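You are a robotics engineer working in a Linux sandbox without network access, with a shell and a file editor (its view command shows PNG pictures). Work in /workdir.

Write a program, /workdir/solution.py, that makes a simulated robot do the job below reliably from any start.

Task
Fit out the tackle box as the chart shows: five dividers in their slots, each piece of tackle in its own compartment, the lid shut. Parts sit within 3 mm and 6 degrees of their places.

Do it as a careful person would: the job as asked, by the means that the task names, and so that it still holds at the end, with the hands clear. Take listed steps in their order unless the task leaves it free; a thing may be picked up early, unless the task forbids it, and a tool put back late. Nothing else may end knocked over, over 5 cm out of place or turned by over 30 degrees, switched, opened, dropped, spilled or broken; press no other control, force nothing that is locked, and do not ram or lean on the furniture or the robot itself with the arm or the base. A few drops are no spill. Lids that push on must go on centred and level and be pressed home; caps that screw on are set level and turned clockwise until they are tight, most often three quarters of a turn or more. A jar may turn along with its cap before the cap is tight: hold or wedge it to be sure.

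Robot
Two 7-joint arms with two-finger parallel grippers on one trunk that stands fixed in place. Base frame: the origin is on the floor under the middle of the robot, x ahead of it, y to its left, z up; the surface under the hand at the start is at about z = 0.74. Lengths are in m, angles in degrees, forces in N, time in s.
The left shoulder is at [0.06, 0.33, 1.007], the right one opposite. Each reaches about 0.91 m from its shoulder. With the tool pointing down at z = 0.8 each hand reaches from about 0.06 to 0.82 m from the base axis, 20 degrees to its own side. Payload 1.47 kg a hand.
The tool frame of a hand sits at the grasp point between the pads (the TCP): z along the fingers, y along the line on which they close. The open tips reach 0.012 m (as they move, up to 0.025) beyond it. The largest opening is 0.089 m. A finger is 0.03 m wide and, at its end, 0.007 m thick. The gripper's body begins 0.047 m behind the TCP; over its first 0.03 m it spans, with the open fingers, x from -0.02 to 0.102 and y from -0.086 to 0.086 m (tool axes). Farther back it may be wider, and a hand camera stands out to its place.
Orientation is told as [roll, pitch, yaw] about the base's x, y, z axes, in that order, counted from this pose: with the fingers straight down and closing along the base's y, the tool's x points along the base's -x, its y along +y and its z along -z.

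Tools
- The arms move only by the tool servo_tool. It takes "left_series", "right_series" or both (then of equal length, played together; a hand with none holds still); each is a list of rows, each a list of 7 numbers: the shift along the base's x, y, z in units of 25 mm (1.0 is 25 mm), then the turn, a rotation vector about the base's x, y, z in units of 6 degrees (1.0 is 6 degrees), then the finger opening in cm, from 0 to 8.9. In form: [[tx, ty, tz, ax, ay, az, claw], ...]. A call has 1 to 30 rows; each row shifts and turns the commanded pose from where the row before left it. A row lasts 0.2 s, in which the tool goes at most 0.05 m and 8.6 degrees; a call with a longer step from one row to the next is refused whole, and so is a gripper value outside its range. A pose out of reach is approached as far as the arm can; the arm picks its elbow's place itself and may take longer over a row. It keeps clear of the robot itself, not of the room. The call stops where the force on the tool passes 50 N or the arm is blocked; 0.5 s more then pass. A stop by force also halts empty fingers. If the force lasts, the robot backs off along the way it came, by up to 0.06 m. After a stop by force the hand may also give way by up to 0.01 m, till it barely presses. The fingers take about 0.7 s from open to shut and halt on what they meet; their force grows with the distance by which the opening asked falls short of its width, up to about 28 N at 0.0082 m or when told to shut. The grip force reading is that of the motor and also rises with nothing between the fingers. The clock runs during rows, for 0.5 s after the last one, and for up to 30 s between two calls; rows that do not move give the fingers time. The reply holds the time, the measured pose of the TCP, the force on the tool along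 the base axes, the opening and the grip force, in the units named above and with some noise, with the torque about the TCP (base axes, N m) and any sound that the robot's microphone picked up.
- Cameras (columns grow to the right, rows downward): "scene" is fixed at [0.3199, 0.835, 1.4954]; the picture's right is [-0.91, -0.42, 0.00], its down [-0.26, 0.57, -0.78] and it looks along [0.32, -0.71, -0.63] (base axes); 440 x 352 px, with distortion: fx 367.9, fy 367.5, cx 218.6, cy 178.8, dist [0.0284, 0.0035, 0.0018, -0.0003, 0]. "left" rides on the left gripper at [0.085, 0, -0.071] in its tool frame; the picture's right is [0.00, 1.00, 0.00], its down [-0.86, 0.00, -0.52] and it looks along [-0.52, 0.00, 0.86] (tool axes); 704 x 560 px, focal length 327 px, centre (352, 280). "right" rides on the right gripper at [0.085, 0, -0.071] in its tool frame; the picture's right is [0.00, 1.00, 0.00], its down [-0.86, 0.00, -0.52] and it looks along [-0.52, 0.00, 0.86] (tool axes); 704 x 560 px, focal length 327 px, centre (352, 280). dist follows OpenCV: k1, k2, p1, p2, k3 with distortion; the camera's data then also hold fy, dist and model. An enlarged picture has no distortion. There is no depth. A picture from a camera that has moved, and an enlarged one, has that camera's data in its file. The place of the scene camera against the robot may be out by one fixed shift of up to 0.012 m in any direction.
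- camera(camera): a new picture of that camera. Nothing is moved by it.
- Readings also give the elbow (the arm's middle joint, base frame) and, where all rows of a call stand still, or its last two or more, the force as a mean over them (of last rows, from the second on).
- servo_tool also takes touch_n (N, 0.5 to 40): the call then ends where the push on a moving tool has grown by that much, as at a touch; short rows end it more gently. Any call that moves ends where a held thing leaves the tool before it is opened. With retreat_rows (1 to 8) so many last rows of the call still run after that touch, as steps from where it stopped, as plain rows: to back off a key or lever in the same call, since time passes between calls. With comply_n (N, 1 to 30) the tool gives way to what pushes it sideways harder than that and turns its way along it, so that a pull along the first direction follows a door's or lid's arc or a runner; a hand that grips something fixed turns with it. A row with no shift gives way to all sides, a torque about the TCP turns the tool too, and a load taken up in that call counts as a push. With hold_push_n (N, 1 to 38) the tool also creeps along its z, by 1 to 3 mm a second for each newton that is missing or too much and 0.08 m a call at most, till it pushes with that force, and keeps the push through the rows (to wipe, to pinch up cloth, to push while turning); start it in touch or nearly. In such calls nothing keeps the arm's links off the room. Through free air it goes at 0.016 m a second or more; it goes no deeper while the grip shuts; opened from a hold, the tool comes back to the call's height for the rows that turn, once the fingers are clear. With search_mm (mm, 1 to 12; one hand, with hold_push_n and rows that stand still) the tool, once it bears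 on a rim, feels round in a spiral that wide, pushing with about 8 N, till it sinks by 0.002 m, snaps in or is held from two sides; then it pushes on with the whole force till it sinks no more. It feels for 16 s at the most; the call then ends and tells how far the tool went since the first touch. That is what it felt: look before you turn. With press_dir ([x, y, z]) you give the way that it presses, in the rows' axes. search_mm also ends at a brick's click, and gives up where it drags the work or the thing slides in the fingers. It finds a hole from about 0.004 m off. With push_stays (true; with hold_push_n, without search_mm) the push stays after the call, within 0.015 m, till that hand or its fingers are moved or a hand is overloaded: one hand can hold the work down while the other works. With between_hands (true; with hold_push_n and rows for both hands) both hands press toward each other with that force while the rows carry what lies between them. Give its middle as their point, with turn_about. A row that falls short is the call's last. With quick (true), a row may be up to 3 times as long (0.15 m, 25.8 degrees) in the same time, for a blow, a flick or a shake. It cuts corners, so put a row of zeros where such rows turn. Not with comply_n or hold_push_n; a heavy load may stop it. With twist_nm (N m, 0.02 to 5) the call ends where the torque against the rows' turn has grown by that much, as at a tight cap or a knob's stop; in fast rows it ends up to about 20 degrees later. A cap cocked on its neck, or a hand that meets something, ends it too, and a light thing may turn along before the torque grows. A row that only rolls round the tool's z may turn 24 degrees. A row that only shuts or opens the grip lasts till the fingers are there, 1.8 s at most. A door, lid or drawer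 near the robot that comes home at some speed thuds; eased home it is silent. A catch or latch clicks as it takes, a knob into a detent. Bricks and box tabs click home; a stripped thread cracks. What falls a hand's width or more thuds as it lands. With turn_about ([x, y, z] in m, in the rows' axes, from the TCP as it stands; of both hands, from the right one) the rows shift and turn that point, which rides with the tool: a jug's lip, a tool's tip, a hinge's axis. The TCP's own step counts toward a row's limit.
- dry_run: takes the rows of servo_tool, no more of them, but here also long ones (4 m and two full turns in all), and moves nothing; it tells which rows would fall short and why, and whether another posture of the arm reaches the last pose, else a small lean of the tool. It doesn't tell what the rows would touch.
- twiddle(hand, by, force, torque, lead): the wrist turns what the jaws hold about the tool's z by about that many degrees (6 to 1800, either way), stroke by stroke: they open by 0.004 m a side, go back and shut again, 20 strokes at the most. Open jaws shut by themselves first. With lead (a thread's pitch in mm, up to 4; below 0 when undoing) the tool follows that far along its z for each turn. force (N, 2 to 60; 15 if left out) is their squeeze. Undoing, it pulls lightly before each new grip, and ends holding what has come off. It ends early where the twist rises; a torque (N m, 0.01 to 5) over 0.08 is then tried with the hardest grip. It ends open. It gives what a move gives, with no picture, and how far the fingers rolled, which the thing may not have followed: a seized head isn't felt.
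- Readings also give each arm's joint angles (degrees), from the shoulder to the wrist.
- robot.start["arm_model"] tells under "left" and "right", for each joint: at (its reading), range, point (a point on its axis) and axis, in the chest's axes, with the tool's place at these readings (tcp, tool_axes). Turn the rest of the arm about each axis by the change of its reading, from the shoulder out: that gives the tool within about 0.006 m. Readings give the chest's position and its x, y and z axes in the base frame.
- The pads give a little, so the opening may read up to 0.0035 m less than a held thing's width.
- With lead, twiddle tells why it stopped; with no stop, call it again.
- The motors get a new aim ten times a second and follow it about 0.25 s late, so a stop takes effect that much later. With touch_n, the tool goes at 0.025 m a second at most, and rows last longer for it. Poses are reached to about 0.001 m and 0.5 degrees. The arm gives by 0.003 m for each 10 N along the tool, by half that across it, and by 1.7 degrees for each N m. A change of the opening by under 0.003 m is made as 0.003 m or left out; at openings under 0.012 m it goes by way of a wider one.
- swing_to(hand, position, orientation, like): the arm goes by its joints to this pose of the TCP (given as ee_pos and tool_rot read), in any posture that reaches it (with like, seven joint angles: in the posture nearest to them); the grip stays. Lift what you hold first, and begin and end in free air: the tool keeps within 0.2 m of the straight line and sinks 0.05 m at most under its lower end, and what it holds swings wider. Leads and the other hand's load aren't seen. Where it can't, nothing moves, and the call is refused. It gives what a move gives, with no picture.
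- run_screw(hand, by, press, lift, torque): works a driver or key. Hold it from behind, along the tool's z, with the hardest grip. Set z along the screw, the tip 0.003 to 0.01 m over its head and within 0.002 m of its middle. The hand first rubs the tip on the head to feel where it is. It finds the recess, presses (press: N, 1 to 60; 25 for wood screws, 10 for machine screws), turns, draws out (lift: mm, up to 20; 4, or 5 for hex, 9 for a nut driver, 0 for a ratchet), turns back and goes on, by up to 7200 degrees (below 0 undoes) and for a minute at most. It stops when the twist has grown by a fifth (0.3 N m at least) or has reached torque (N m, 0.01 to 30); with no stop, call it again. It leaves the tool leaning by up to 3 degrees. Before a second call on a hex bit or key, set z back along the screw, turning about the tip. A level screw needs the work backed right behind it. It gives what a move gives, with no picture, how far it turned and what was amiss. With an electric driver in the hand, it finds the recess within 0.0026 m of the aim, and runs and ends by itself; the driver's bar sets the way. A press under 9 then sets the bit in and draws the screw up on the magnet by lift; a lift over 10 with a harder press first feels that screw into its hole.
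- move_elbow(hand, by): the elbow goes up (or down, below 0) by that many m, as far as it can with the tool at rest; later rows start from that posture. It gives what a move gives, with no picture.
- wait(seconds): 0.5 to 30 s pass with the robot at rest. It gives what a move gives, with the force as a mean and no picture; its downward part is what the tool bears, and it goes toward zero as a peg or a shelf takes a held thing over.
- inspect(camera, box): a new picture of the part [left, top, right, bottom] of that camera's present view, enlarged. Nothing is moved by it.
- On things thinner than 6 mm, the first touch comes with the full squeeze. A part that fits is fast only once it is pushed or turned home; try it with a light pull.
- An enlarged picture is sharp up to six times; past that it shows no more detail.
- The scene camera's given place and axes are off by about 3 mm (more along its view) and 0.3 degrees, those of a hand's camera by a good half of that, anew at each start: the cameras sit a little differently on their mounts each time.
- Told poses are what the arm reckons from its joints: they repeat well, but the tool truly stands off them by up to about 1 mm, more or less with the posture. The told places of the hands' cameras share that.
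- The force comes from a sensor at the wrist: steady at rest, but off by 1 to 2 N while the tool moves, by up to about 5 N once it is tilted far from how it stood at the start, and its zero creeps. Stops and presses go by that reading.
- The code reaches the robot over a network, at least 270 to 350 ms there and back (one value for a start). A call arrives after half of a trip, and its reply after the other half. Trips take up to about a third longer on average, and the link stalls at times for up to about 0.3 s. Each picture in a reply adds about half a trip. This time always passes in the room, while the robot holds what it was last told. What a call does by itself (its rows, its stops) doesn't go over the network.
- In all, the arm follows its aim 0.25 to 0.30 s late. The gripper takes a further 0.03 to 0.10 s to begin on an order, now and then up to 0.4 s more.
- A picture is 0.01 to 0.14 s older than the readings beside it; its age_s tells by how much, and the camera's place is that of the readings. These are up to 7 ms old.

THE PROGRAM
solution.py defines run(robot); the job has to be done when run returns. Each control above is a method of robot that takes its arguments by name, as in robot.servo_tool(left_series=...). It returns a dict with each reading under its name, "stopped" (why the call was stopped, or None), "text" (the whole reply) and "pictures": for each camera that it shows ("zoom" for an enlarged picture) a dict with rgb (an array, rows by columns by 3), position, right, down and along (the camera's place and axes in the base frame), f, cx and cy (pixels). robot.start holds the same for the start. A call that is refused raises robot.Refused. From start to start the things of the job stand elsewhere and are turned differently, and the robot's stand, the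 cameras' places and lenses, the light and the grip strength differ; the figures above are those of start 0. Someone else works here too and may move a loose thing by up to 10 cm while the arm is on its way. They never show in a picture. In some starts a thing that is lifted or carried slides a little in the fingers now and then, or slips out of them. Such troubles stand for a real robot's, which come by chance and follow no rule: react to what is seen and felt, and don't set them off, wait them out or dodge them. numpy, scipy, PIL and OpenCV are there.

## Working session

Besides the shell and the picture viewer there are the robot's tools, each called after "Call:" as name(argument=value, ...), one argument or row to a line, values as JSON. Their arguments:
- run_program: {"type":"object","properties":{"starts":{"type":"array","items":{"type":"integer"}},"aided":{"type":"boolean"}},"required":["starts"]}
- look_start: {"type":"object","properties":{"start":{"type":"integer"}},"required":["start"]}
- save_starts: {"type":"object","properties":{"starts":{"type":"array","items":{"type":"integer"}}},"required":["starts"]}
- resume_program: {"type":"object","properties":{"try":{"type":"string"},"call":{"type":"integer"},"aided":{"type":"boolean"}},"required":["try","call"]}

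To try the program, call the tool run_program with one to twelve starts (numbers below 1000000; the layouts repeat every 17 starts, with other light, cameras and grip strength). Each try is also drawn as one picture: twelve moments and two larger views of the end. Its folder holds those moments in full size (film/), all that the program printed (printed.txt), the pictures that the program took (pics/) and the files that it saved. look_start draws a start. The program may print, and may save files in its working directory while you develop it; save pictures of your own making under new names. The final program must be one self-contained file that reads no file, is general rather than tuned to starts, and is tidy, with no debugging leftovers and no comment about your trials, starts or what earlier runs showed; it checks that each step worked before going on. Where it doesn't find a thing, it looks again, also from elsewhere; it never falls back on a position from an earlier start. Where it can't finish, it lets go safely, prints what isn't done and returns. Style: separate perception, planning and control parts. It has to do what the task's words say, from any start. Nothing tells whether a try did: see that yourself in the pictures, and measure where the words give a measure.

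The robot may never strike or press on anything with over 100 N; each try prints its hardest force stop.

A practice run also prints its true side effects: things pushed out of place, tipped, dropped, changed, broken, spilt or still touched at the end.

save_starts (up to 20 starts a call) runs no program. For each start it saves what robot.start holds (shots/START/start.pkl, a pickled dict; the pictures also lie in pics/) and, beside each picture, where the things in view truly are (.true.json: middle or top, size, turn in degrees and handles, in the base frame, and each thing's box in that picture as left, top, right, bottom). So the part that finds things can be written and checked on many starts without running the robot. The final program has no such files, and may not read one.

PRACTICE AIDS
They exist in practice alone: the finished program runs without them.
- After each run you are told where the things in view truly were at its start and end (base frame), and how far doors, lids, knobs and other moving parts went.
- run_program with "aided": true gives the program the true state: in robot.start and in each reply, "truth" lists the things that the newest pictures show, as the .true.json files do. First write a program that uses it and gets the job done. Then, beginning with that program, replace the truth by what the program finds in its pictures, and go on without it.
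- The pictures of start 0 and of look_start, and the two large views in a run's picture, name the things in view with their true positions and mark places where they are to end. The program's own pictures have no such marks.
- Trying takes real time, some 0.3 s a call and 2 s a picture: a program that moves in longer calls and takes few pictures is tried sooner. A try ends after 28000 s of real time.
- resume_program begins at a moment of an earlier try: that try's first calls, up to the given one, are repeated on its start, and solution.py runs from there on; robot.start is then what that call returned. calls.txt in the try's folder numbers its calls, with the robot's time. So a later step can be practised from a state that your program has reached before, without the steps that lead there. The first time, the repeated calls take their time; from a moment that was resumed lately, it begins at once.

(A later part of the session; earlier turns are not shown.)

```bash
cd /workdir && cat src/c_view.py src/e_things.py
```

```text
# ======================================================================================================================
# Perception
# ======================================================================================================================

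TINTS = 80


def white_point(picture):
    """A camera's colour cast, from the grey floor in the upper part of one of its pictures."""
    rgb = np.asarray(picture["rgb"], np.float32) / 255
    rgb = cv2.GaussianBlur(rgb[:len(rgb) // 2], (0, 0), 1.5).reshape(-1, 3)
    high, low = rgb.max(1), rgb.min(1)
    pale = rgb[(high > 0.25) & (high < 0.95) & (low > 0.74 * high)]
    white = np.median(pale, 0) if len(pale) > 500 else np.ones(3, np.float32)
    return white / white.mean()


class View:
    """A hand camera's picture with the camera's pose, corrected for its colour cast and the error of its mount."""

    def __init__(self, picture, side, mount_error, white, hands):
        axes = np.column_stack([picture["right"], picture["down"], picture["along"]])
        self.told = Pose(np.array(picture["position"], float), Rotation.from_matrix(axes).as_matrix())
        self.camera = self.told @ mount_error
        self.focal = float(picture["f"])
        self.centre = np.array([picture["cx"], picture["cy"]], float) - 0.5
        self.rgb = np.minimum(np.asarray(picture["rgb"], np.float32) / 255 / white, 1 / white.max())
        self.hue, self.sat, self.val = cv2.split(cv2.cvtColor(cv2.GaussianBlur(self.rgb, (0, 0), 0.8),
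                                                              cv2.COLOR_RGB2HSV))
        self.side, self.hands, self._masks = side, list(hands), {}

    @cached_property
    def tint(self):
        """Each pixel's colour, apart from its brightness, as two indices below TINTS."""
        level = np.log(cv2.GaussianBlur(self.rgb, (0, 0), 0.8) + 0.04)
        return np.clip((level[..., [0, 2]] - level[..., [1]]) / 0.03 + TINTS / 2, 0, TINTS - 1).astype(np.uint8)

    def project(self, points):
        local = self.camera.local(points)
        return local[..., :2] / np.maximum(local[..., 2:], 1e-3) * self.focal + self.centre

    def rays(self, pixels):
        flat = (np.asarray(pixels, float) - self.centre) / self.focal
        return np.concatenate([flat, np.ones_like(flat[..., :1])], -1) @ self.camera.R.T

    def on_level(self, pixels, z):
        rays = self.rays(pixels)
        return self.camera.p + rays * (z - self.camera.p[2]) / np.minimum(rays[..., 2:], -1e-3)

    def sample(self, image, points, outside=0.0):
        """The image's values where the points appear."""
        pixels = self.project(points)
        return ndimage.map_coordinates(np.asarray(image, np.float32), [pixels[..., 1], pixels[..., 0]], order=1,
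                                       cval=outside)

    def hidden(self, pixels, depth, blocks=()):
        """Which pixels lie outside the picture, or show a hand or one of the blocks nearer than the depth."""
        rays, size = self.rays(pixels), np.array(self.val.shape[::-1])
        result = ((pixels < 2) | (pixels > size - 3)).any(-1)
        for block in [*self.hands, *blocks]:
            result |= block.grown(0.0015).entry(self.camera.p, rays) < depth
        return result

    def pixel(self, point):
        return np.clip(np.round(self.project(point)), 0, np.array(self.val.shape[::-1]) - 1).astype(int)

    def faces(self, point, radius):
        """Whether a ball round the point comes into the picture."""
        depth, outside = self.depth(point), np.linalg.norm(self.project(point) - self.pixel(point))
        return depth > 0.04 and outside < 1 + radius * self.focal / depth

    def depth(self, point):
        return self.camera.local(point)[..., 2]

    def colour(self, hue, sat=(0, 1), val=(0, 1)):
        """The mask of pixels within the given ranges."""
        if (hue, sat, val) not in self._masks:
            self._masks[hue, sat, val] = (((self.hue - hue[0]) % 360 <= hue[1] - hue[0]) & (self.sat >= sat[0])
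                                          & (self.sat <= sat[1]) & (self.val >= val[0])
                                          & (np.minimum(self.val, 1) <= val[1]))
        return self._masks[hue, sat, val]

    def own_colour(self, kind):
        return self.colour(*kind.colour) | self.colour(*kind.glare) if kind.glare else self.colour(*kind.colour)


# ---- Loose things ----------------------------------------------------------------------------------------------------

@dataclass(eq=False)
class Sighting:
    """Where a thing was seen, and how well its outline there matches the views (0 to 1; 0 for a mere guess)."""
    kind: Kind
    pose: Pose
    match: float = 0.0
    views: tuple = ()

    def adopt(self, other):
        self.pose, self.match, self.views = other.pose, other.match, other.views

    def distance(self, points):
        local = self.pose.local(points)
        return np.min([(local @ faces[:, :3].T + faces[:, 3]).max(-1) for faces in self.kind.faces], 0)


def outlines(view, kind, pose):
    """The convex outline of each of the thing's parts in the picture."""
    pixels = [view.project(pose.apply(part)) for part in kind.parts]
    return [part[cv2.convexHull(part.astype(np.float32), returnPoints=False)[:, 0]] for part in pixels]


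def outline_distance(view, kind, pose, pixels):
    """How far, in mm, the pixels lie outside the thing's outline."""
    distances = []
    for corners in outlines(view, kind, pose):
        normals = (np.roll(corners, -1, 0) - corners) @ [[0, -1], [1, 0]]
        normals /= np.linalg.norm(normals, axis=1, keepdims=True) + 1e-9
        distances.append((pixels @ normals.T - (corners * normals).sum(1)).max(1))
    return np.min(distances, 0) * 1000 * view.depth(pose.p) / view.focal


def drawn(view, kind, pose, margin=0.0):
    """The mask of the pixels that the thing, grown by a margin, would cover."""
    mask, width = np.zeros(view.val.shape, np.uint8), round(2 * margin * view.focal / max(view.depth(pose.p), 0.03))
    for corners in outlines(view, kind, pose):
        corners = np.round(np.clip(corners, -4000, 4000) * 8).astype(np.int32)
        cv2.fillConvexPoly(mask, corners, 1, shift=3)
        if width > 1:
            cv2.polylines(mask, [corners], True, 1, width, shift=3)
    return mask > 0


def disc(pixels):
    return cv2.getStructuringElement(cv2.MORPH_ELLIPSE, (2 * int(max(pixels, 1)) + 1,) * 2)


def silhouette(view, kind, pose, reach):
    """The mask of what shows of the thing within reach of where it is expected.

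    That is its own colour, and whatever is joined to it and unlike the ground round about.
    """
    near = drawn(view, kind, pose, reach)
    own = near & view.own_colour(kind)
    mask = own.copy()
    if kind.mottled and own.any() and not near.all():
        ring, ground = drawn(view, kind, pose, reach + 0.005) & ~near, np.zeros((TINTS, TINTS), np.float32)
        np.add.at(ground, tuple(view.tint[ring].T), 1)
        common = cv2.GaussianBlur(ground, (0, 0), 1) > 0.002 * ground.sum()
        mask[near] |= ndimage.distance_transform_edt(~common)[tuple(view.tint[near].T)] > 1.5
        mask[near] |= (view.sat[near] < 0.16) & (view.val[near] > 1.3 * np.percentile(view.val[ring], 80))
    size = view.focal / max(view.depth(pose.p), 0.03) / 1000
    mask = cv2.morphologyEx(cv2.medianBlur(mask.astype(np.uint8), 3), cv2.MORPH_CLOSE, disc(size))
    _, labels = cv2.connectedComponents(mask)
    votes = np.bincount(labels[own & drawn(view, kind, pose, reach / 2)], minlength=2)
    votes[0] = 0
    return np.isin(labels, np.flatnonzero(votes > 0.05 * votes.max()))


def border(view, kind, pose, reach, blocks):
    """Up to some 120 pixels on the true border of the thing's silhouette."""
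    contours, _ = cv2.findContours(silhouette(view, kind, pose, reach).astype(np.uint8), cv2.RETR_EXTERNAL,
                                   cv2.CHAIN_APPROX_NONE)
    pixels = np.concatenate([np.zeros((0, 1, 2), int), *contours])[:, 0]
    inner = cv2.erode(drawn(view, kind, pose, reach).astype(np.uint8), disc(1))
    pixels = pixels[inner[pixels[:, 1], pixels[:, 0]] > 0][::len(pixels) // 120 + 1].astype(float)
    return pixels[is_shown(view, kind, pose, pixels, blocks)]


def is_shown(view, kind, pose, pixels, blocks):
    """At which of the pixels nothing stands between the camera and the thing."""
    front = Block(pose, kind.half).grown(0.004).entry(view.camera.p, view.rays(pixels)) + 0.007
    return ~view.hidden(pixels, np.minimum(front, view.depth(pose.p) + min(kind.half[1:].max(), 0.01)), blocks)


def overlap(view, kind, pose, blocks):
    """The shares of the thing's outline that show its own colour and its silhouette, and that should show it."""
    model, seen = drawn(view, kind, pose), silhouette(view, kind, pose, 0.008)
    if kind.form == "long" and seen.any():  # A dark back looks like shade, a white body like the floor.
        level = np.median(view.val[seen])
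        seen |= model & ((view.val < 0.5 * level) | ((view.sat < 0.16) & (view.val > max(0.9 * level, 0.45))))
    if kind.form != "plate":
        seen = ndimage.binary_fill_holes(seen)
    rows, columns = np.nonzero(model | seen)
    stride = len(rows) // 1500 + 1
    shown = is_shown(view, kind, pose, np.column_stack([columns, rows])[::stride].astype(float), blocks)
    at = rows[::stride][shown], columns[::stride][shown]
    whole = max(model.sum(), *(cv2.contourArea(corners.astype(np.float32)) for corners in outlines(view, kind, pose)))
    return np.array([(model & view.own_colour(kind))[at].sum(), (model & seen)[at].sum(), shown.sum()]) * stride / (
        whole + 1)


def match(views, kind, pose, blocks=()):
    coloured, common, union = np.sum([overlap(view, kind, pose, blocks) for view in views], 0)
    return float(min(common, coloured / kind.coloured) / (union + 0.08))


def fit_thing(views, kind, guess, slack, blocks=(), reaches=(0.012, 0.004), axes=None):
    """The sighting near a guess whose outline fits the views.

    slack tells how far off the guess may be, in mm along and degrees about the axes (its own if none are given).
    """
    axes = guess.R if axes is None else axes

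    def pose(v):
        return guess.turned(axes @ v[3:]).shifted(axes @ v[:3] / 1000)

    def misfit(v):
        off = np.concatenate([outline_distance(view, kind, pose(v), pixels) for view, pixels in zip(views, borders)])
        return np.concatenate([soft * np.arcsinh(off / soft), 2 * v / slack])

    values, views = np.zeros(6), [view for view in views if view.faces(guess.p, kind.half.max())]
    for reach in reaches:
        borders, soft = [border(view, kind, pose(values), reach, blocks) for view in views], 125 * reach
        if sum(map(len, borders)) < 12:
            return Sighting(kind, guess)
        values = least_squares(lambda v: misfit(v - 100), values + 100, method="lm", diff_step=1e-4, xtol=1e-5,
                               ftol=1e-3, max_nfev=150).x - 100
    return Sighting(kind, pose(values), match(views, kind, pose(values), blocks), tuple(views))


LYING_SLACK = np.array([20, 20, 0.05, 0.1, 0.1, 20])


def slack_of(kind, views):
    """How far off a guess at a thing that lies about may be; one view alone tells little about its height."""
    slack = {"long": [20, 20, 4, 3, 10, 30], "round": [20, 20, 4, 12, 12, 5], "plate": [20, 20, 4, 10, 10, 30],
             "board": [50, 50, 0.1, 0.1, 0.1, 30]}[kind.form]
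    return np.array(slack, float) * (1 if len(views) > 1 else np.array([1, 1, 0.1, 0.3, 0.3, 1]))


def postures(kind, middle, yaw):
    """The ways in which a thing may lie whose colour shows round a middle, stretched along a yaw."""
    if kind.form == "long":
        return [level_pose(*middle, yaw + flip) @ Pose(np.array([-kind.mark, 0, 0])) for flip in (0, 180)]
    if kind.form == "round":
        tilt = 30 if kind is SPOOL else 90
        return [Pose(middle)] + [Pose(middle, spin(way) @ turn([0, tilt, 0])) for way in range(0, 360, 60)]
    return [level_pose(*middle, yaw), *(Pose(middle, spin(yaw + way) @ turn([90, 0, 0])) for way in (0, 90))]


def colour_patches(view, kind, blocks=()):
    """The middle, on the level at which things lie, and the yaw of each patch of the kind's colour and size."""
    own = cv2.morphologyEx(view.own_colour(kind).astype(np.uint8), cv2.MORPH_OPEN, np.ones((2, 2)))
    _, labels, stats, middles = cv2.connectedComponentsWithStats(cv2.morphologyEx(own, cv2.MORPH_CLOSE, disc(1)))
    level, found = BOARD_Z + 0.004, []
    for index in np.flatnonzero(stats[1:, cv2.CC_STAT_AREA] > 20) + 1:
        middle = view.on_level(middles[index], level)
        depth = view.depth(middle)
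        share = stats[index, cv2.CC_STAT_AREA] * (depth / view.focal) ** 2 / (4 * np.prod(np.sort(kind.half)[1:]))
        if (0.2 * kind.coloured < share < 2 and (WORK_AREA[0] < middle[:2]).all() and (middle[:2] < WORK_AREA[1]).all()
                and not view.hidden(middles[index][None], depth, blocks)[0]):
            points = view.on_level(np.argwhere(labels == index)[:, ::-1], level)
            found.append((points.mean(0), heading(np.linalg.eigh(np.cov(points[:, :2].T))[1][:, 1]), share))
    return [patch[:2] for patch in sorted(found, key=lambda patch: abs(np.log(patch[2] / 0.7)))[:6]]


def label_votes(views, tub):
    """How much more the end of the tub toward its z looks like the one with the white label than the other does."""
    votes = 0.0
    for view, end in product(views, (-1, 1)):
        spots = tub.apply(grid(*[np.linspace(-0.006, 0.006, 5)] * 2, [end * TUB.half[2]]))
        facing = end * tub.R[:, 2] @ unit(view.camera.p - spots[12])
        if facing > 0.15 and not view.hidden(view.project(spots), view.depth(spots)).all():
            votes += end * facing * (view.sample(view.sat < 0.25, spots).mean() - 0.3)
    return votes


def eye_votes(views, kind, pose):
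    """How much more the end of a lure toward its x looks like the one with the eye than the other does."""
    votes, (place, across, colour) = 0.0, kind.eye
    for view, end in product(views, (-1, 1)):
        spots = grid(end * place + np.linspace(-0.006, 0.006, 13), np.linspace(-across, across, 11), [0.0])
        spots = pose.apply(spots) + 0.005 * unit(view.camera.p - pose.p)
        ring = view.colour(*colour) & (view.val > 0.85 * np.median(view.sample(view.val, spots)))
        votes += end * view.sample(ring, spots).mean()
    return votes


def right_way_round(views, thing):
    """The sighting, turned end for end if its marks call for that where its outline doesn't tell."""
    if thing.kind is TUB and label_votes(views, thing.pose) < 0:
        return replace(thing, pose=thing.pose @ Pose(R=turn([180, 0, 0])))
    if thing.kind.eye and eye_votes(views, thing.kind, thing.pose) < -0.02:
        return replace(thing, pose=thing.pose @ Pose(R=spin(180)))
    return thing


def search_thing(views, kind, blocks=()):
    """The sightings, best first, that fit the patches of the kind's colour in the views."""
    sightings = []
    for view in views[::-1]:
        for middle, yaw in colour_patches(view, kind, blocks):
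            if any(sighting.match > 0.75 and drawn(view, kind, sighting.pose)[tuple(view.pixel(middle)[::-1])]
                   for sighting in sightings):
                continue
            guesses = postures(kind, middle, yaw)[:1 if kind.form == "round" else None]
            rough = [fit_thing([view], kind, guess, slack_of(kind, [view]), blocks, (0.012,)) for guess in guesses]
            fits = [fit_thing(views, kind, one.pose, slack_of(kind, views), blocks, (0.02, 0.008, 0.004))
                    for one in rough if one.match > 0.35]
            if fits and kind.form == "round" and fits[0].match > 0.5:
                tilted = [fit_thing(views, kind, guess, slack_of(kind, views), blocks, (0.006, 0.004))
                          for guess in postures(kind, fits[0].pose.p, yaw)[1:]]
                fits += [replace(one, match=one.match - 0.01) for one in tilted]
            sightings += fits
    return sorted((right_way_round(views, sighting) for sighting in sightings), key=lambda sighting: -sighting.match)


def sight_again(views, thing, blocks):
    """The best sighting in the views of a thing that is expected at a pose, or None.

    A thing that was just set down most likely lies as it was left.
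    """
    kind = thing.kind
    near = [fit_thing(views, kind, thing.pose, slack_of(kind, views), blocks)]
    if kind is DIVIDER:
        near.append(fit_thing(views, kind, flattened(kind, thing.pose), LYING_SLACK, blocks, (0.012, 0.004), np.eye(3)))
    near = max(near, key=lambda one: one.match)
    trust = 0.15 if thing.match == 0 and kind is not DIVIDER and near.pose.apart(thing.pose)[0] < 0.008 else 0.02
    found = [one for one in search_thing(views, kind, blocks) if one.pose.apart(thing.pose)[0] < 0.2]
    if kind is DIVIDER and near.match > 0.68:  # Others of its kind may stand near by.
        found = [one for one in found if one.pose.apart(near.pose)[0] < 0.02]
    best = max([near, *found], key=lambda one: one.match + trust * (one is near))
    if best.match + trust * (best is near) < 0.52:
        return None
    return right_way_round(views, best)


def flattened(kind, pose):
    """The pose turned the shortest way to one in which the thing can lie or stand on level ground."""
    if kind.form == "long":
        return level_pose(*pose.p, pose.yaw) @ Pose(R=turn([0, kind.pitch, 0]))
    axes = pose.R.T[2 if kind.form == "round" else 0:]
    return pose.turned(swing(max([*axes, *-axes], key=lambda axis: axis[2]), UP))


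def settle(views, thing, levels, blocks):
    """The sighting refined by knowing that a thing lies on one of the levels, and flat unless it looks otherwise."""
    kind, pose = thing.kind, thing.pose
    flat = flattened(kind, pose)
    if kind.form == "long":
        pose = level_pose(*pose.p, pose.yaw) @ Pose(R=turn([0, np.degrees(np.arcsin(-pose.R[2, 0])), 0]))
    tilt = flat.apart(pose)[1]
    if tilt < 35 and (kind is DIVIDER or len(levels) == 1):
        lying = max((fit_thing(views, kind, kind.resting(flat, level), LYING_SLACK, blocks, (0.007, 0.004), np.eye(3))
                     for level in levels), key=lambda one: one.match)
        if lying.match > thing.match - 0.04:
            return lying
    if tilt < (30 if kind is SINKER else 12 if kind.form == "round" else 4):
        pose = flat
    lowest = pose.apply(kind.points)[:, 2].min()
    level = min(levels, key=lambda z: abs(z + 0.001 - lowest))
    lying, gap = fit_lying(views, kind, kind.resting(pose, level), blocks), abs(level + 0.001 - lowest)
    return lying if gap < 0.0045 or (gap < 0.01 and lying.match > thing.match - 0.08) else thing


def fit_lying(views, kind, pose, blocks):
    """The sighting near a pose whose height and tilt are known."""
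    return fit_thing(views, kind, pose, LYING_SLACK, blocks, (0.004,), np.eye(3))


def sight_in_place(views, thing, blocks):
    """The sighting of a thing if the views show it about where it was seen before, else None."""
    kind = thing.kind
    now = fit_thing(views, kind, thing.pose, slack_of(kind, views[:1]), blocks, (0.007, 0.004))
    shift, angle = now.pose.apart(thing.pose)
    shows = now.match > (0.2 if kind is DIVIDER else min(0.45, 0.7 * thing.match))
    return now if shows and shift < 0.007 and (angle < 12 or kind.form == "round") else None


def sight_held(views, kind, expected, axes, blocks):
    """The sighting of a thing between fingers that close along the y of the axes, along which it can't slide.

    Tackle is partly hidden or shaded there; it counts as having slid only where the views leave no doubt.
    """
    seen = fit_thing(views, kind, expected, np.array([8, 0.7, 8, 1.5, 10, 1.5]), blocks, (0.012, 0.005, 0.0025), axes)
    unmoved = Sighting(kind, expected, match(views, kind, expected, blocks))
    shift, angle = seen.pose.apart(expected)
    plain = seen.match > unmoved.match + 0.1 and (kind.form == "round" or shift > 0.0065 or angle > 8)
    return seen if seen.match > 0.5 and (plain or kind is DIVIDER) else unmoved


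def is_gone(views, thing, blocks):
    """Whether the views show the place of an earlier sighting without the thing."""
    facing = [view for view in views if view.faces(thing.pose.p, 0.0)]
    coloured, _, shown = sum((overlap(view, thing.kind, thing.pose, blocks) for view in facing), np.zeros(3))
    return thing.match == 0 or (shown > 0.6 and coloured < 0.3 * thing.kind.coloured * shown)


def is_part_of(thing, other):
    """Whether a sighting merely shows a part of another, better seen thing."""
    inside = other.distance(thing.pose.apply(thing.kind.rough_skin)) < 0.003
    return other.kind is not thing.kind and other.match > thing.match - 0.05 and inside.mean() > 0.55


def distinct(things):
    """The sightings without those that repeat an earlier one."""
    return [thing for number, thing in enumerate(things)
            if all(thing.pose.apart(earlier.pose)[0] > 0.025 for earlier in things[:number])]


def sight_racked(views, rack, place, blocks):
    """The sighting of a divider at a place in the rack. It may lean there; the fingers will set it upright."""
    blocks = [*blocks, *rack_blocks(rack)[1:],
              *(Block(other, DIVIDER.half) for other in rack_places(rack) if other.apart(place)[0] > RACK_PITCH / 2)]
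    foot = Pose(np.array([0, 0, 0.004 - DIVIDER.half[2]]))
    guess = max((place @ foot @ Pose(R=turn([lean, 0, 0])) @ foot.inverse() for lean in (0, -10, 10)),
                key=lambda pose: match(views, DIVIDER, pose, blocks))
    seen = fit_thing(views, DIVIDER, guess, np.array([4, 1, 0.05, 3, 0.1, 0.5]), blocks, (0.006, 0.003))
    along, across, _ = place.local((seen.pose @ foot).p)
    return replace(seen, pose=place.shifted(along * place.R[:, 0]), match=seen.match * (abs(across) < 0.0035))


def is_seated(views, seat, blocks):
    """Whether the views show a divider's top edge just where it lies when the divider is right down in a seat."""
    edge, verdicts = seat.apply(grid(np.linspace(-0.018, 0.018, 9), [0.0], [DIVIDER.half[2]])), []
    for view in views:
        across = unit(cross(seat.R[:, 0], view.camera.p - edge[4]))
        across *= np.copysign(1, across[2])
        shown = edge[~view.hidden(view.project(edge), view.depth(edge) - 0.004, blocks)]
        if len(shown) > 4:
            margin = 0.003 + DIVIDER.half[1] * abs(across @ seat.R[:, 1]) + 2 * view.depth(edge[4]) / view.focal
            on = view.sample(view.own_colour(DIVIDER) | view.colour(*SHINING_EDGE), shown - 0.001 * across[2] * across)
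            beyond = view.sample(view.own_colour(DIVIDER), shown + margin * across)
            verdicts.append(on.mean() > 0.5 and beyond.mean() < 0.3)
    return bool(verdicts) and all(verdicts)


def lid_angle(views, box):
    """How far the lid stands open, by where its tab shows; None if it doesn't."""
    tab = grid(np.linspace(-TAB_END + 0.002, -LID_LENGTH - 0.002, 4), np.linspace(-0.017, 0.017, 9), [0.002])
    angles = np.arange(0, 131.0)
    points = np.array([lid_frame(box, angle).apply(tab) for angle in angles])
    shares = [view.sample(view.own_colour(DIVIDER), points).mean(1) for view in views]
    score = np.mean(shares, 0)
    return float(angles[score > score.max() - 0.05].mean()) if score.max() > 0.3 else None


PLAN_CELL = 0.003


def plan_of(views, colour, z, blocks=()):
    """A plan of the level z over the work area: 1 where most of the views that show a place show that colour there."""
    axes = [np.arange(low, high, PLAN_CELL) for low, high in WORK_AREA.T]
    points = np.pad(grid(*axes), ((0, 0), (0, 1)), constant_values=z)
    votes = sum((view.sample(view.colour(*colour), points, 0.5) - 0.5) * (view.depth(points) > 0.05)
                * ~view.hidden(view.project(points), view.depth(points), blocks) for view in views)
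    return (votes > 0.1).reshape(len(axes[0]), -1).astype(np.uint8)


def bare_table(views):
    """A plan that tells how far round each place the views show nothing but the table's top."""
    plan = cv2.morphologyEx(plan_of(views, TABLE_WOOD, TABLE_Z), cv2.MORPH_CLOSE, disc(1))
    return ndimage.distance_transform_edt(np.pad(plan, 1))[1:-1, 1:-1] * PLAN_CELL


def find_board(views, kind, known, blocks):
    """The pose of a board of light wood: the known one, if any, unless the views clearly show another."""
    plan, cell = plan_of(views, LIGHT_WOOD, BOARD_Z, blocks), PLAN_CELL
    plan = cv2.morphologyEx(cv2.morphologyEx(plan, cv2.MORPH_CLOSE, disc(1)), cv2.MORPH_OPEN, disc(3))
    sightings = []
    for contour in cv2.findContours(plan, cv2.RETR_EXTERNAL, cv2.CHAIN_APPROX_NONE)[0]:
        if 0.4 < cv2.contourArea(contour) * cell ** 2 / (4 * kind.half[0] * kind.half[1]) < 1.7:
            middle, _, yaw = cv2.minAreaRect((contour[:, 0, ::-1] * cell + WORK_AREA[0]).astype(np.float32))
            sightings += [fit_thing(views, kind, level_pose(*middle, BOARD_Z - kind.half[2], wrap(yaw + way, 180)),
                                    slack_of(kind, views), blocks, (0.03, 0.012, 0.004)) for way in (0, 90)]
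    best, least = max(sightings, key=lambda sighting: sighting.match, default=None), 0.6
    if best and known is not None and best.pose.apart(known)[0] > 0.01:
        facing = [view for view in views if view.faces(known.p, kind.half.max())]
        least = max(least, match(facing, kind, known, blocks) + 0.1 if facing else 0.0)
    return best.pose if best and best.match > least else known


def follow_board(views, kind, pose, blocks):
    """The pose of a board that was seen before, refined if the views show it there."""
    if pose is None or not any(view.faces(pose.p, 0.0) for view in views):
        return pose
    seen = fit_thing(views, kind, pose, np.array([5, 5, 0.1, 0.1, 0.1, 3]), blocks)
    return seen.pose if seen.match > 0.78 else pose
```

```bash
cd /workdir && cat src/j_plan.py src/k_scene.py
```

```text
# ======================================================================================================================
# Planning
# ======================================================================================================================

@dataclass(frozen=True, eq=False)
class Reach:
    """What one arm can reach, from its model."""
    shoulder: np.ndarray
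    length: float
    wrist_back: float
    wrist_aside: float
    sign: int

    @staticmethod
    def of(readings, side):
        model = readings["arm_model"][side]
        points = np.array(model["point"])
        wrist = Pose(np.array(model["tcp"]), np.array(model["tool_axes"]).T).local(points[5])
        length = np.linalg.norm(points[3] - points[1]) + np.linalg.norm(points[5] - points[3])
        return Reach(points[1] + readings["chest position"], length, -wrist[2], np.hypot(*wrist[:2]),
                     1 if side == "left" else -1)

    def spare(self, tool):
        """How much farther the arm could stretch at that pose."""
        shoulder = tool.local(self.shoulder)
        return self.length - np.hypot(shoulder[2] + self.wrist_back, np.hypot(*shoulder[:2]) - self.wrist_aside)

    def middle_yaw(self, tool):
        """The yaw at which the last joint is in the middle of its range of nearly one turn."""
        return heading(tool.p - self.wrist_back * tool.R[:, 2] - self.shoulder) + 180 * self.sign

    def within(self, tool, spare=0.02):
        """The pose, drawn toward the shoulder until the arm has that much to spare."""
        toward = unit((self.shoulder - tool.p) * [1, 1, 0])
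        poses = (tool.shifted(toward * way) for way in np.arange(0, 0.4, 0.01))
        return next((pose for pose in poses if self.spare(pose) >= spare), tool)

    def strain(self, tool):
        """A cost for a pose that stretches the arm or winds up the wrist; infinite out of reach."""
        spare = self.spare(tool)
        if spare < 0.012:
            return np.inf
        spare_turn = 180 - abs(wrap(lean_and_yaw(tool.R)[1] - self.middle_yaw(tool)))
        return 150 * max(0.035 - spare, 0) + max(25 - spare_turn, 0) * (0.15 if spare > 0.08 else 0.4)

    def sweep(self, start, yaw, goals, step, turn_step=8.0):
        """Poses along straight moves through the goals, which turn the way round that the last joint allows."""
        poses = []
        for goal in goals:
            lean, (last_lean, last_yaw) = lean_and_yaw(start.R)[0], lean_and_yaw(goal.R)
            last_yaw, middle = yaw + wrap(last_yaw - yaw), self.middle_yaw(goal)
            if abs(last_yaw - middle) > 183 and (abs(last_yaw - yaw) > 20 or np.linalg.norm(goal.p - start.p) > 0.12):
                last_yaw = middle + wrap(last_yaw - middle)
            angle = np.linalg.norm(last_lean - lean) + abs(last_yaw - yaw)
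            count = int(np.ceil(max(np.linalg.norm(goal.p - start.p) / step, angle / turn_step, 1)))
            poses += [Pose(start.p + t * (goal.p - start.p),
                           turn(lean + t * (last_lean - lean)) @ spin(yaw + t * (last_yaw - yaw)) @ FINGERS_DOWN)
                      for t in np.arange(1, count + 1) / count]
            start, yaw = goal, last_yaw
        return poses


def lean_cost(rise):
    """A cost for a tool whose fingers point along a direction with that z."""
    return (np.degrees(np.arccos(np.clip(-rise, -1, 1))) / 12) ** 2


@lru_cache(maxsize=None)
def hand_points(fifths_of_mm):
    gap = fifths_of_mm / 5000
    return (np.concatenate([block.surface(0.004) for block in finger_blocks(gap)]),
            np.concatenate([block.surface(0.014) for block in body_blocks(gap)]))


def finger_points(tool, gap):
    return tool.apply(hand_points(round(gap * 5000))[0])


def body_points(tool, gap):
    return tool.apply(hand_points(round(gap * 5000))[1])


def distances(points, obstacles, enough):
    """The least distance of the points from each obstacle that may be nearer than enough; below 0 inside it."""
    columns = np.ascontiguousarray(points.T)
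    low, high = columns.min(1), columns.max(1)
    middle, radius = (low + high) / 2, np.linalg.norm(high - low) / 2
    return (float(obstacle.distance(points).min()) for obstacle in obstacles
            if obstacle.distance(middle) - radius < enough)


def clearance(points, obstacles, enough=0.03):
    return min([enough, *distances(points, obstacles, enough)])


def is_clear(points, obstacles, margin):
    return all(distance >= margin for distance in distances(points, obstacles, margin))


def hand_clearance(tool, gap, obstacles, enough=0.03):
    return clearance(body_points(tool, gap), obstacles, clearance(finger_points(tool, gap), obstacles, enough))


def nearby(obstacles, point, radius):
    """The obstacles within a radius of a point, nearest first."""
    return sorted((obstacle for obstacle in obstacles if obstacle.distance(point) < radius),
                  key=lambda obstacle: obstacle.distance(point))


@dataclass
class Scene:
    """What is known of the table at present. It is stale once something is found to have been moved."""
    box: Pose = None
    lid: float = LID_OPEN
    chart: Chart = None
    board: Pose = None
    rack: Pose = None
    things: list = field(default_factory=list)
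    seated: set = field(default_factory=set)
    bare: dict = field(default_factory=dict)
    stale: bool = False

    def move_box(self, box):
        """Takes a new pose of the box; what lies in it goes along."""
        box = box.at_height(RIM_Z)
        for thing in self.things:
            if self.is_over_box(thing.pose.p):
                thing.pose = box @ self.box.inverse() @ thing.pose
        self.box = box

    def move_rack(self, rack):
        """Takes a new pose of the rack; what stands in it goes along."""
        for thing in filter(self.is_racked, self.things):
            thing.pose = rack @ self.rack.inverse() @ thing.pose
        self.rack = rack

    def things_of(self, kind):
        return [thing for thing in self.things if thing.kind is kind]

    def is_over_box(self, point, margin=0.0):
        return (np.abs(self.box.local(point)[:2]) < BOX_HALF + margin).all()

    def is_racked(self, thing):
        return thing.kind is DIVIDER and self.rack is not None and any(
            thing.pose.apart(place)[0] < 0.008 and thing.pose.apart(place)[1] < 1 for place in rack_places(self.rack))

    def is_seated(self, thing):
        return thing.kind is DIVIDER and any(thing.pose.apart(divider_seat(self.box, *slot))[0] < 0.012
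                                             for slot in self.seated)

    def is_packed(self, kind):
        return any(thing.match > 0 and lies_in(thing, self.box, self.chart.compartments[kind])
                   for thing in self.things_of(kind))

    def levels(self, thing):
        """The heights on which a thing may lie where it is."""
        def over(board, kind, margin):
            points = board.local(thing.pose.apply(thing.kind.rough_skin))
            return (np.abs(points[:, :2]) < kind.half[:2] + margin).all(1)

        if self.is_over_box(thing.pose.p):
            return (FLOOR_Z,) if thing.pose.p[2] < RIM_Z - 0.008 else (FLOOR_Z, RIM_Z)
        if self.rack is None or over(self.rack, RACK, 0.005).any():
            return TABLE_Z, BOARD_Z, BOARD_Z + RAIL_HEIGHT
        if self.board and over(self.board, BOARD, 0.0).all():
            return (BOARD_Z,)
        return (TABLE_Z, BOARD_Z) if self.board is None or over(self.board, BOARD, 0.005).any() else (TABLE_Z,)

    def spool_rests(self, point):
        """The poses in which the spool can lie with its middle over a point: flat, or leaning on the board's edge."""
        if self.is_over_box(point):
            return [SPOOL.resting(Pose(point), FLOOR_Z)]
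        outward = np.ones(3)
        if self.board:
            local = self.board.local(point) * [1, 1, 0]
            outward = self.board.R @ (local - np.clip(local, -BOARD.half, BOARD.half))
        gap = np.linalg.norm(outward)
        leaning = spin(heading(outward)) @ turn([0, np.interp(gap, (0, 0.005, 0.018, 0.022), (38, 33, 19, 17)), 0])
        return [SPOOL.resting(Pose(point, axes), level) for axes, level, can_be in (
            (np.eye(3), BOARD_Z, gap < 0.003), (leaning, TABLE_Z, 0 < gap < 0.025), (np.eye(3), TABLE_Z, gap > 0.019))
            if can_be]

    def room(self, points):
        """How far round each of the points the table is bare."""
        cells = ((points[:, :2] - WORK_AREA[0]) / PLAN_CELL).T
        return np.max([np.zeros(len(points))]
                      + [ndimage.map_coordinates(plan, cells, order=0) for plan in self.bare.values()], 0)

    def screens(self, thing=None):
        """What may hide a thing from a camera."""
        if self.box is None:
            return []
        blocks = wall_blocks(self.box) + lid_blocks(self.box, self.lid) + ([self.chart.block] if self.chart else [])
        blocks += [Block(divider_seat(self.box, *slot), DIVIDER.half) for slot in self.seated]
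        if thing is not None:
            blocks += [Block(other.pose, DIVIDER.half) for other in self.things_of(DIVIDER) if other is not thing]
            blocks += nearby(rack_blocks(self.rack)[1:], thing.pose.p, 0.04) if self.rack else []
        return blocks

    def obstacles(self, apart_from=None):
        return ([TABLE] + self.screens() + ([floor_block(self.box), *rib_blocks(self.box)] if self.box else [])
                + (board_blocks(self.board) if self.board else []) + (rack_blocks(self.rack) if self.rack else [])
                + [thing for thing in self.things if thing is not apart_from])


def lies_in(thing, box, cell):
    """Whether a thing lies down in a compartment."""
    points = box.local(thing.pose.apply(thing.kind.points)) - cell.middle
    return (np.abs(points[:, :2]) < cell.half + 0.005).all() and points[:, 2].max() < -0.001


def faces_right(thing, box, cell):
    """Whether a thing is turned roughly as the chart shows it."""
    if thing.kind.form == "long":
        return abs(wrap(thing.pose.yaw - box.yaw - 90 * cell.head)) < 45
    return thing.kind is not TUB or thing.pose.R[2, 2] > 0.7


def neat_pose(thing, box, cell):
    """The thing's pose, slid to the middle of a compartment and turned along its lane."""
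    pose = thing.pose.shifted((box.apply(cell.middle) - thing.pose.p) * [1, 1, 0])
    return pose.turned(UP * wrap(box.yaw + 90 - pose.yaw, 180)) if thing.kind.form == "long" else pose


# ---- Ways and viewpoints ---------------------------------------------------------------------------------------------

def plan_route(reach, start, yaw, goal, gap, obstacles, load):
    """Poses to pass through to a goal, with the hand and its load clear of the obstacles; None if there are none."""
    def room(pose):
        free = hand_clearance(pose, gap, obstacles, 0.02)
        return free if load is None else clearance(load.points(pose), obstacles, free)

    def routes():
        yield [goal]
        for height, drawn_in in product((0.8, 0.85, 0.9, 0.98), (0.02, 0.1, 0.2)):
            height = max(height, min(start.p[2], goal.p[2]))
            yield [*(reach.within(pose.at_height(max(pose.p[2], height)), drawn_in) for pose in (start, goal)), goal]

    if room(goal) < 0:
        return None
    wanted, best = min(room(start), room(goal)) - 0.003, (0.0, None)
    for route in routes():
        least = np.inf
        for pose in reach.sweep(start, yaw, route, 0.02, 12.0):
            least = min(least, room(pose), 0.02 + reach.spare(pose))
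            if least < min(best[0], wanted):
                break
        if least >= wanted:
            return route
        if least > best[0]:
            best = (least, route)
    return best[1]


def camera_pose(position, target, above=8.0):
    """The tool pose that has its camera at a position, looking over a target so that the fingers don't hide it."""
    sight = np.asarray(target) - position
    pitch = angle_between(CAMERA.R[:, 2], UP) - angle_between(sight, -UP) - above
    return Pose(np.array(position, float), tool_pose(position, heading(sight), pitch).R) @ Pose(-CAMERA.p)


def close_view(reach, point, yaw, obstacles):
    """The cost and the tool pose of the best view of a point from near by, with a yaw near the given one; or None."""
    options = []
    for offset, pitch, roll in product((-15, 0, 15), (0, -15, 15, -30), (0, -15, 15)):
        tool = tool_pose(point, yaw + offset, pitch, roll) @ Pose(np.array([0, 0, -0.1]))
        options.append((reach.strain(tool) + lean_cost(tool.R[2, 2]) + abs(offset) / 10, tool))
    for cost, tool in sorted(options, key=lambda option: option[0]):
        camera = (tool @ CAMERA).p
        if (cost < np.inf and hand_clearance(tool, WIDE_OPEN, obstacles) > 0.02
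                and all(block.entry(camera, point - camera) > 0.8 for block in obstacles if isinstance(block, Block))):
            return cost, tool
    return None


def watch_posts(box, sign, bearings):
    """Tool poses at one side of the box, from which the camera sees what is held over it."""
    return [camera_pose(box.apply(spin(-sign * bearing) @ [-0.35, 0, 0.15]), box.p) for bearing in bearings]


# ---- Taking hold and letting go --------------------------------------------------------------------------------------

@dataclass(frozen=True, eq=False)
class Load:
    """A thing between the fingers: its pose in the tool frame and the opening that it leaves them."""
    kind: Kind
    pose: Pose
    width: float

    @property
    def opening(self):
        """An opening that just frees it."""
        return self.width + (0.008 if self.kind is DIVIDER else 0.0022)

    def slid(self, pose, width):
        """The load at another pose between the fingers, which keep it in their middle."""
        return Load(self.kind, pose.shifted([0, self.pose.p[1] - pose.p[1], 0]), width)

    def points(self, tool):
        return (tool @ self.pose).apply(self.kind.rough_skin)


@dataclass(frozen=True, eq=False)
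class Grasp:
    """A tool pose round a thing, the load that it makes, and the opening to come with."""
    tool: Pose
    load: Load
    opening: float

    @property
    def way_in(self):
        return most_downward(self.tool.R[:, 1])


@dataclass(frozen=True, eq=False)
class Rest:
    """A pose in which a thing may be left, from which heights it may be let go, and how far along x it may be off."""
    pose: Pose
    cost: float
    drops: tuple
    leeway: float = 0.0


@dataclass(frozen=True, eq=False)
class Release:
    """Where to let go of a thing for a rest; it is then above that rest by the drop and beside it by the shift."""
    rest: Rest
    tool: Pose
    drop: float
    shift: np.ndarray


COST_LIMIT = 52.0
BOX_REACH = 0.672  # From a shoulder to the middle of a box whose back lane and lid the hand can still get at.
GENTLE_DROP, SNUG_DROP = 0.012, 0.0095
TURNING_HOLDS = (Hold(0.0055), Hold(0.0055, 0.009, 0, 1), Hold(0.0055, -0.009, 0, 1))
PLAYS = ((0.0045, 9), (0.007, 5), (0.012, 2), (0.018, 0))  # By how much open fingers clear a thing, and its cost.
PAD = grid(np.linspace(-PAD_HALF, PAD_HALF, 61), [0.0], np.linspace(-0.012, 0, 13))


def most_downward(closing):
    return unit(closing * closing[2] - UP)


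def closing_lines(thing):
    """The directions along which the fingers may close on a thing, each with the pose to go by and the holds."""
    kind, pose = thing.kind, thing.pose
    if kind.form == "plate":
        by_edges = tuple(Hold(0.0013, place, 0, 2) for place in (-0.01, 0.01, 0.0))
        lines = [(pose.R[:, 1], kind.holds)] if abs(pose.R[2, 1]) < 0.8 else []
        lines += [(line, by_edges) for line in pose.R.T[::2] if abs(line[2]) < 0.55 and abs(pose.R[2, 1]) > 0.3]
        return [(sign * line, pose, holds) for line, holds in lines for sign in (-1, 1)]
    axis = pose.R[:, 0 if kind.form == "long" else 2]
    upright = abs(axis[2]) > 0.7
    level = unit(cross(axis, [0, 1, 0] if upright else UP))
    lines = [turn(axis * angle) @ level for angle in range(0, 360, 15 if upright else 10)]
    if kind.form == "long":
        return [(line, pose, kind.holds) for line in lines if abs(line[2]) < 0.55]
    stands = axis[2] > 0.7 or (upright and kind is SPOOL)

    def rolled(line):
        return Pose(pose.p, np.column_stack([cross(line, axis), line, axis]))

    by_ends = [(sign * axis, rolled(level), (Hold(0.004, 0, 0, 3),)) for sign in (-1, 1) if abs(axis[2]) < 0.4]
    return by_ends + [(line, rolled(line), kind.holds if stands else TURNING_HOLDS)
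                      for line in lines if abs(line[2]) < 0.55]


def tips_at(pose, axes, hold):
    """The tool's axes at the middle between the finger tips, placed for a hold on a thing."""
    line, pad = axes[:, 1], PAD @ axes.T
    along, down = min(pose.R.T, key=lambda axis: abs(axis[2]) + 5 * abs(axis @ line)), most_downward(line)
    if hold.side:
        corner = PAD_HALF * axes[:, 0] * -np.sign(hold.side * along @ axes[:, 0])
        return Pose(pose.p + hold.place * along - corner + hold.bite / (axes[:, 2] @ down) * axes[:, 2], axes)
    depth = pad @ down
    chord = (pad @ along)[depth > depth.max() - 0.003]
    return Pose(pose.p + (hold.place - (chord.max() + chord.min()) / 2) * along + (hold.bite - depth.max()) * down, axes)


def grasp_at(kind, pose, tips, hold, obstacles):
    """The cost of the best grasp with the finger tips about as given, and that grasp; None where there's no room."""
    skin, down = tips.local(pose.apply(kind.skin)), most_downward(tips.R[:, 1])
    between = skin[(np.abs(skin[:, 0]) <= PAD_HALF) & (skin[:, 2] <= 0), 1]
    if len(between) < 4:
        return None
    width, thin = np.ptp(between), kind is DIVIDER and hold not in kind.holds
    asides = (0,) if hold.side or thin else (0, -0.004, 0.004, -0.008, 0.008)
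    shorts = (0, 0.0015, 0.003)[:2 if hold.side else 3] if hold.bite > 0.005 and kind is not SINKER else (0,)
    near, margin = nearby(obstacles, tips.p, 0.07), 0.0001 if thin else 0.0012

    def has_room(tool, play):
        return all(is_clear(finger_points(tool.shifted(-back * down), gap), near, margin / (2 if 0 < play < 0.005 else 1))
                   for back, gap in ((0, width + 1.15 * play), (0.015, width + 1.15 * play)))

    options = []
    for aside, short in product(asides, shorts):
        cost = abs(aside) * 300 + short * 1500
        tool = tips.shifted(tips.R @ [aside, 0, -tip_reach(width)] - short * down)
        if all(cost < option[0] for option in options) and has_room(tool, 0.0):
            options += [(cost + extra, play, tool) for play, extra in takewhile(lambda way: has_room(tool, way[0]), PLAYS)]
    if not options:
        return None
    cost, play, tool = min(options, key=lambda option: option[0])
    room = min(clearance(body_points(tool.shifted(-back * down), gap), obstacles, 0.015)
               for back, gap in ((0, width + play), (0.065, max(width + play, 0.05))))
    grasp = Grasp(tool, Load(kind, tool.inverse() @ pose, width), width + play)
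    return (cost + 300 * (0.015 - room), grasp) if room > 0.005 else None


def release_at(reach, load, rest, obstacles, give=0.0):
    """The cost of letting go as near to a rest as the hand has room for, and that release; None where it has none.

    The fingers' margin is less by the give.
    """
    lowest = rest.pose @ load.pose.inverse()
    if reach.strain(lowest.raised(0.04)) == np.inf:
        return None
    near, options = nearby(obstacles, lowest.p, 0.06), []
    margins = ((load.width, 0.0004),) if load.kind in SNUG else ((load.width, 0.001), (load.opening, 0.0005))

    def fits(tool):
        return (all(is_clear(finger_points(tool.raised(up), gap), near, margin - give)
                    for up, (gap, margin) in product((0, 0.008, 0.016), margins))
                and is_clear(body_points(tool, load.opening), obstacles, 0.004))

    for slide in (0, 0.0015, -0.0015, 0.003, -0.003, 0.0038, 0.005, -0.005, 0.007):
        shift, cost = slide * unit(rest.pose.R[:, 0] * [1, 1, 0] + 1e-9), (slide / 0.002) ** 2
        if abs(slide) > rest.leeway or any(cost >= option[0] for option in options):
            continue
        if fits(lowest.shifted(shift).raised(rest.drops[1])):
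            drop = next(drop for drop in (*np.arange(*rest.drops, 0.0015), rest.drops[1])
                        if fits(lowest.shifted(shift).raised(drop)))
            options.append((cost + (drop / 0.004) ** 2, Release(rest, lowest.shifted(shift).raised(drop), drop, shift)))
    if not options:
        return None
    cost, release = min(options, key=lambda option: option[0])
    room = clearance(body_points(release.tool, load.opening), obstacles, 0.01)
    cost += reach.strain(release.tool.raised(0.03)) + 300 * (0.01 - room)
    return (cost, release) if cost < np.inf else None


def in_order(options, work_out, patience=25):
    """Yields (cost, result), cheap ones first; work_out gives an option's further cost and its result, or None."""
    ready = []
    for number, (cost, *option) in enumerate(sorted(options, key=lambda option: option[0])):
        while ready and (ready[0][0] <= cost or len(ready) >= patience):
            yield heapq.heappop(ready)[::2]
        worked = work_out(*option) if cost < COST_LIMIT else None
        if worked:
            heapq.heappush(ready, (cost + worked[0], number, worked[1]))
    yield from (entry[::2] for entry in sorted(ready))


def plan_releases(reach, load, rests, obstacles):
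    """The ways, best first, to leave a load in one of the rests; those that are a tight fit come last."""
    options = [(rest.cost + lean_cost(rest.pose.R[2] @ load.pose.R[2]), rest) for rest in rests]
    for give in (0.0, 0.0005):
        yield from in_order(options, partial(release_at, reach, load, obstacles=obstacles, give=give))


def approaches(reach, thing):
    """The ways to come at a thing: each one's cost, the thing's pose to go by, the finger tips' pose and the hold."""
    pitches = (0, -8, 8, -16, 16, -24, 24, -34, 34, -45, 45, -52, 52)
    for (line, pose, holds), pitch in product(closing_lines(thing), pitches):
        along = turn(line * pitch) @ most_downward(line)
        for hold in holds:
            tips = tips_at(pose, np.column_stack([cross(line, along), line, along]), hold)
            cost = reach.strain(tips.shifted(0.03 * UP - 0.025 * along)) + lean_cost(along[2]) + 18 * line[2] ** 2
            if cost < COST_LIMIT:
                yield cost + hold.cost, pose, tips, hold


def plan_grasps(reach, thing, obstacles):
    """The easy grasps of a thing by each of its holds, best first, wherever it is to go."""
    ways = sorted(approaches(reach, thing), key=lambda way: way[0])
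    options = [way for hold in {way[3] for way in ways} for way in islice((one for one in ways if one[3] == hold), 8)]
    return in_order(options, lambda *approach: grasp_at(thing.kind, *approach, obstacles))


def plan_transfers(reach, thing, rests, obstacles):
    """The pairs of a grasp and a release, best first, that bring a thing to one of the rests."""
    near, options = nearby(obstacles, thing.pose.p, 0.3), []
    ups, rest_costs = np.reshape([rest.pose.R[2] for rest in rests], (-1, 3)), [rest.cost for rest in rests]
    for cost, pose, tips, hold in approaches(reach, thing):
        costs = cost + lean_cost(ups @ pose.R.T @ tips.R[:, 2]) + rest_costs
        options += [(costs[index], (pose, tips, hold), rests[index]) for index in np.flatnonzero(costs < COST_LIMIT)]

    @lru_cache(maxsize=None)
    def grasp_for(approach):
        return grasp_at(thing.kind, *approach, near)

    def work_out(approach, rest):
        grasp = grasp_for(approach)
        release = grasp and release_at(reach, grasp[1].load, rest, obstacles)
        return release and (grasp[0] + release[0], (grasp[1], release[1]))

    return in_order(options, work_out)


def compartment_rests(box, cell, kind, rough=False):
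    """The ways to lie in a compartment as the chart shows it; if rough, any way up and let go from the rim's height."""
    if kind.form == "long":
        turns = [(0.15 * abs(roll) + (pitch / 4) ** 2,
                  spin(90 * cell.head) @ turn([0, kind.pitch + pitch, 0]) @ turn([roll, 0, 0]))
                 for roll, pitch in product((0, -7, 7, -18, 18) if rough else (0, -7, 7), (0, -7, 7))]
    else:
        sides = (0, 180) if kind is SPOOL else range(0, 360, 90) if rough else (0,)
        turns = [(3 * (roll != pitch), spin(yaw) @ turn([roll, pitch, 0]) @ turn([0, side, 0]))
                 for yaw, side in product(range(0, 360, 90), sides)
                 for roll, pitch in ((0, 0), (7, 0), (-7, 0), (0, 7), (0, -7))]
    leeway = cell.half[1] - kind.half[0] - 0.0015 if kind.form == "long" else 0.0
    drops = (SNUG_DROP if kind in SNUG else 0.0, 0.034 if rough else GENTLE_DROP)
    return [Rest(kind.resting(box @ Pose(cell.middle, axes), FLOOR_Z + 0.0005), cost, drops, leeway)
            for cost, axes in turns]


def slot_rests(box, lane, slot):
    return [Rest(divider_seat(box, lane, slot) @ Pose(R=turn([over, 0, 0]) @ spin(yaw)), 0.0, (0.0, GENTLE_DROP))
            for over, yaw in product((0, 180), (0, 180))]


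def table_turns(scene, kind, start, righting):
    """The costs and the orientations, in the box's axes, of the ways in which a thing may be set on the table.

    One move turns a thing over by a quarter at most. When righting, it has to end upright or more so than it starts;
    a squat thing that is left on the edge of its base drops onto that base.
    """
    if kind.form == "long":
        head = 90 * scene.chart.compartments[kind].head
        return [(abs(yaw) / 20 + (pitch / 6) ** 2 + abs(roll) / 6,
                 spin(head + yaw) @ turn([0, kind.pitch + pitch, 0]) @ turn([roll, 0, 0]))
                for yaw, pitch, roll in product((0, -45, 45, -90, 90, 180), (0, -12, 12), (0, -12, 12))]
    sides = [*range(0, 360, 90), *((-28, -14, 14, 28) if righting and kind in (TUB, SINKER) else ())]
    tilts = [turn([0, side, 0]) @ spin(90 * (kind is DIVIDER)) for side in sides]
    upright = abs if kind in (SPOOL, DIVIDER) else float
    return [(abs(wrap(yaw, 180)) / (45 if abs(tilt[2, 2]) < 0.5 else 180)
             + min(2, 4 * np.sqrt(1 - upright(tilt[2, 2]))) * (1 if abs(tilt[2, 2]) < 0.5 else 3), spin(yaw) @ tilt)
            for tilt, yaw in product(tilts, range(0, 360, 30))
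            if not righting or upright(tilt[2, 2]) > min(upright(start.R[2, 2]) + 0.5, 0.85)]


def table_rests(scene, kind, start, apart_from=None, righting=False):
    """Rests on bare parts of the table, preferably in front of the box, where both hands can get at a thing."""
    obstacles, ideal = scene.obstacles(apart_from)[1:], scene.box.apply([-BOX_HALF[0] - 0.045, 0, -BOX_HEIGHT])
    spots = np.pad(grid(*(np.arange(low, high, 0.01) for low, high in WORK_AREA.T)), ((0, 0), (0, 1)))
    spots = spots[scene.room(spots) > 0.03] + TABLE_Z * UP
    costs = (np.linalg.norm(spots - ideal, axis=1) + 0.4 * np.linalg.norm(spots - start.p, axis=1)
             - 2 * np.minimum(scene.room(spots), 0.055))
    chosen = []
    for spot in spots[np.argsort(costs)]:
        if (len(chosen) < 4 and all(np.linalg.norm(spot - other) > 0.07 for other in chosen)
                and is_clear(spot + UP * np.array([[0.005], [0.06], [0.12]]), obstacles, 0.04)):
            chosen.append(spot)
    rests = [Rest(kind.resting(Pose(spot, scene.box.R @ axes), TABLE_Z), cost + 1.5 * number,
                  (0.0, 0.0 if kind is DIVIDER and abs(axes[2, 1]) < 0.5 else 0.006))
             for (number, spot), (cost, axes) in product(enumerate(chosen), table_turns(scene, kind, start, righting))]
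    return [rest for rest in rests for points in [rest.pose.apply(kind.rough_skin)]
            if scene.room(points).min() > 0.015 and is_clear(points, obstacles, 0.02)]
```

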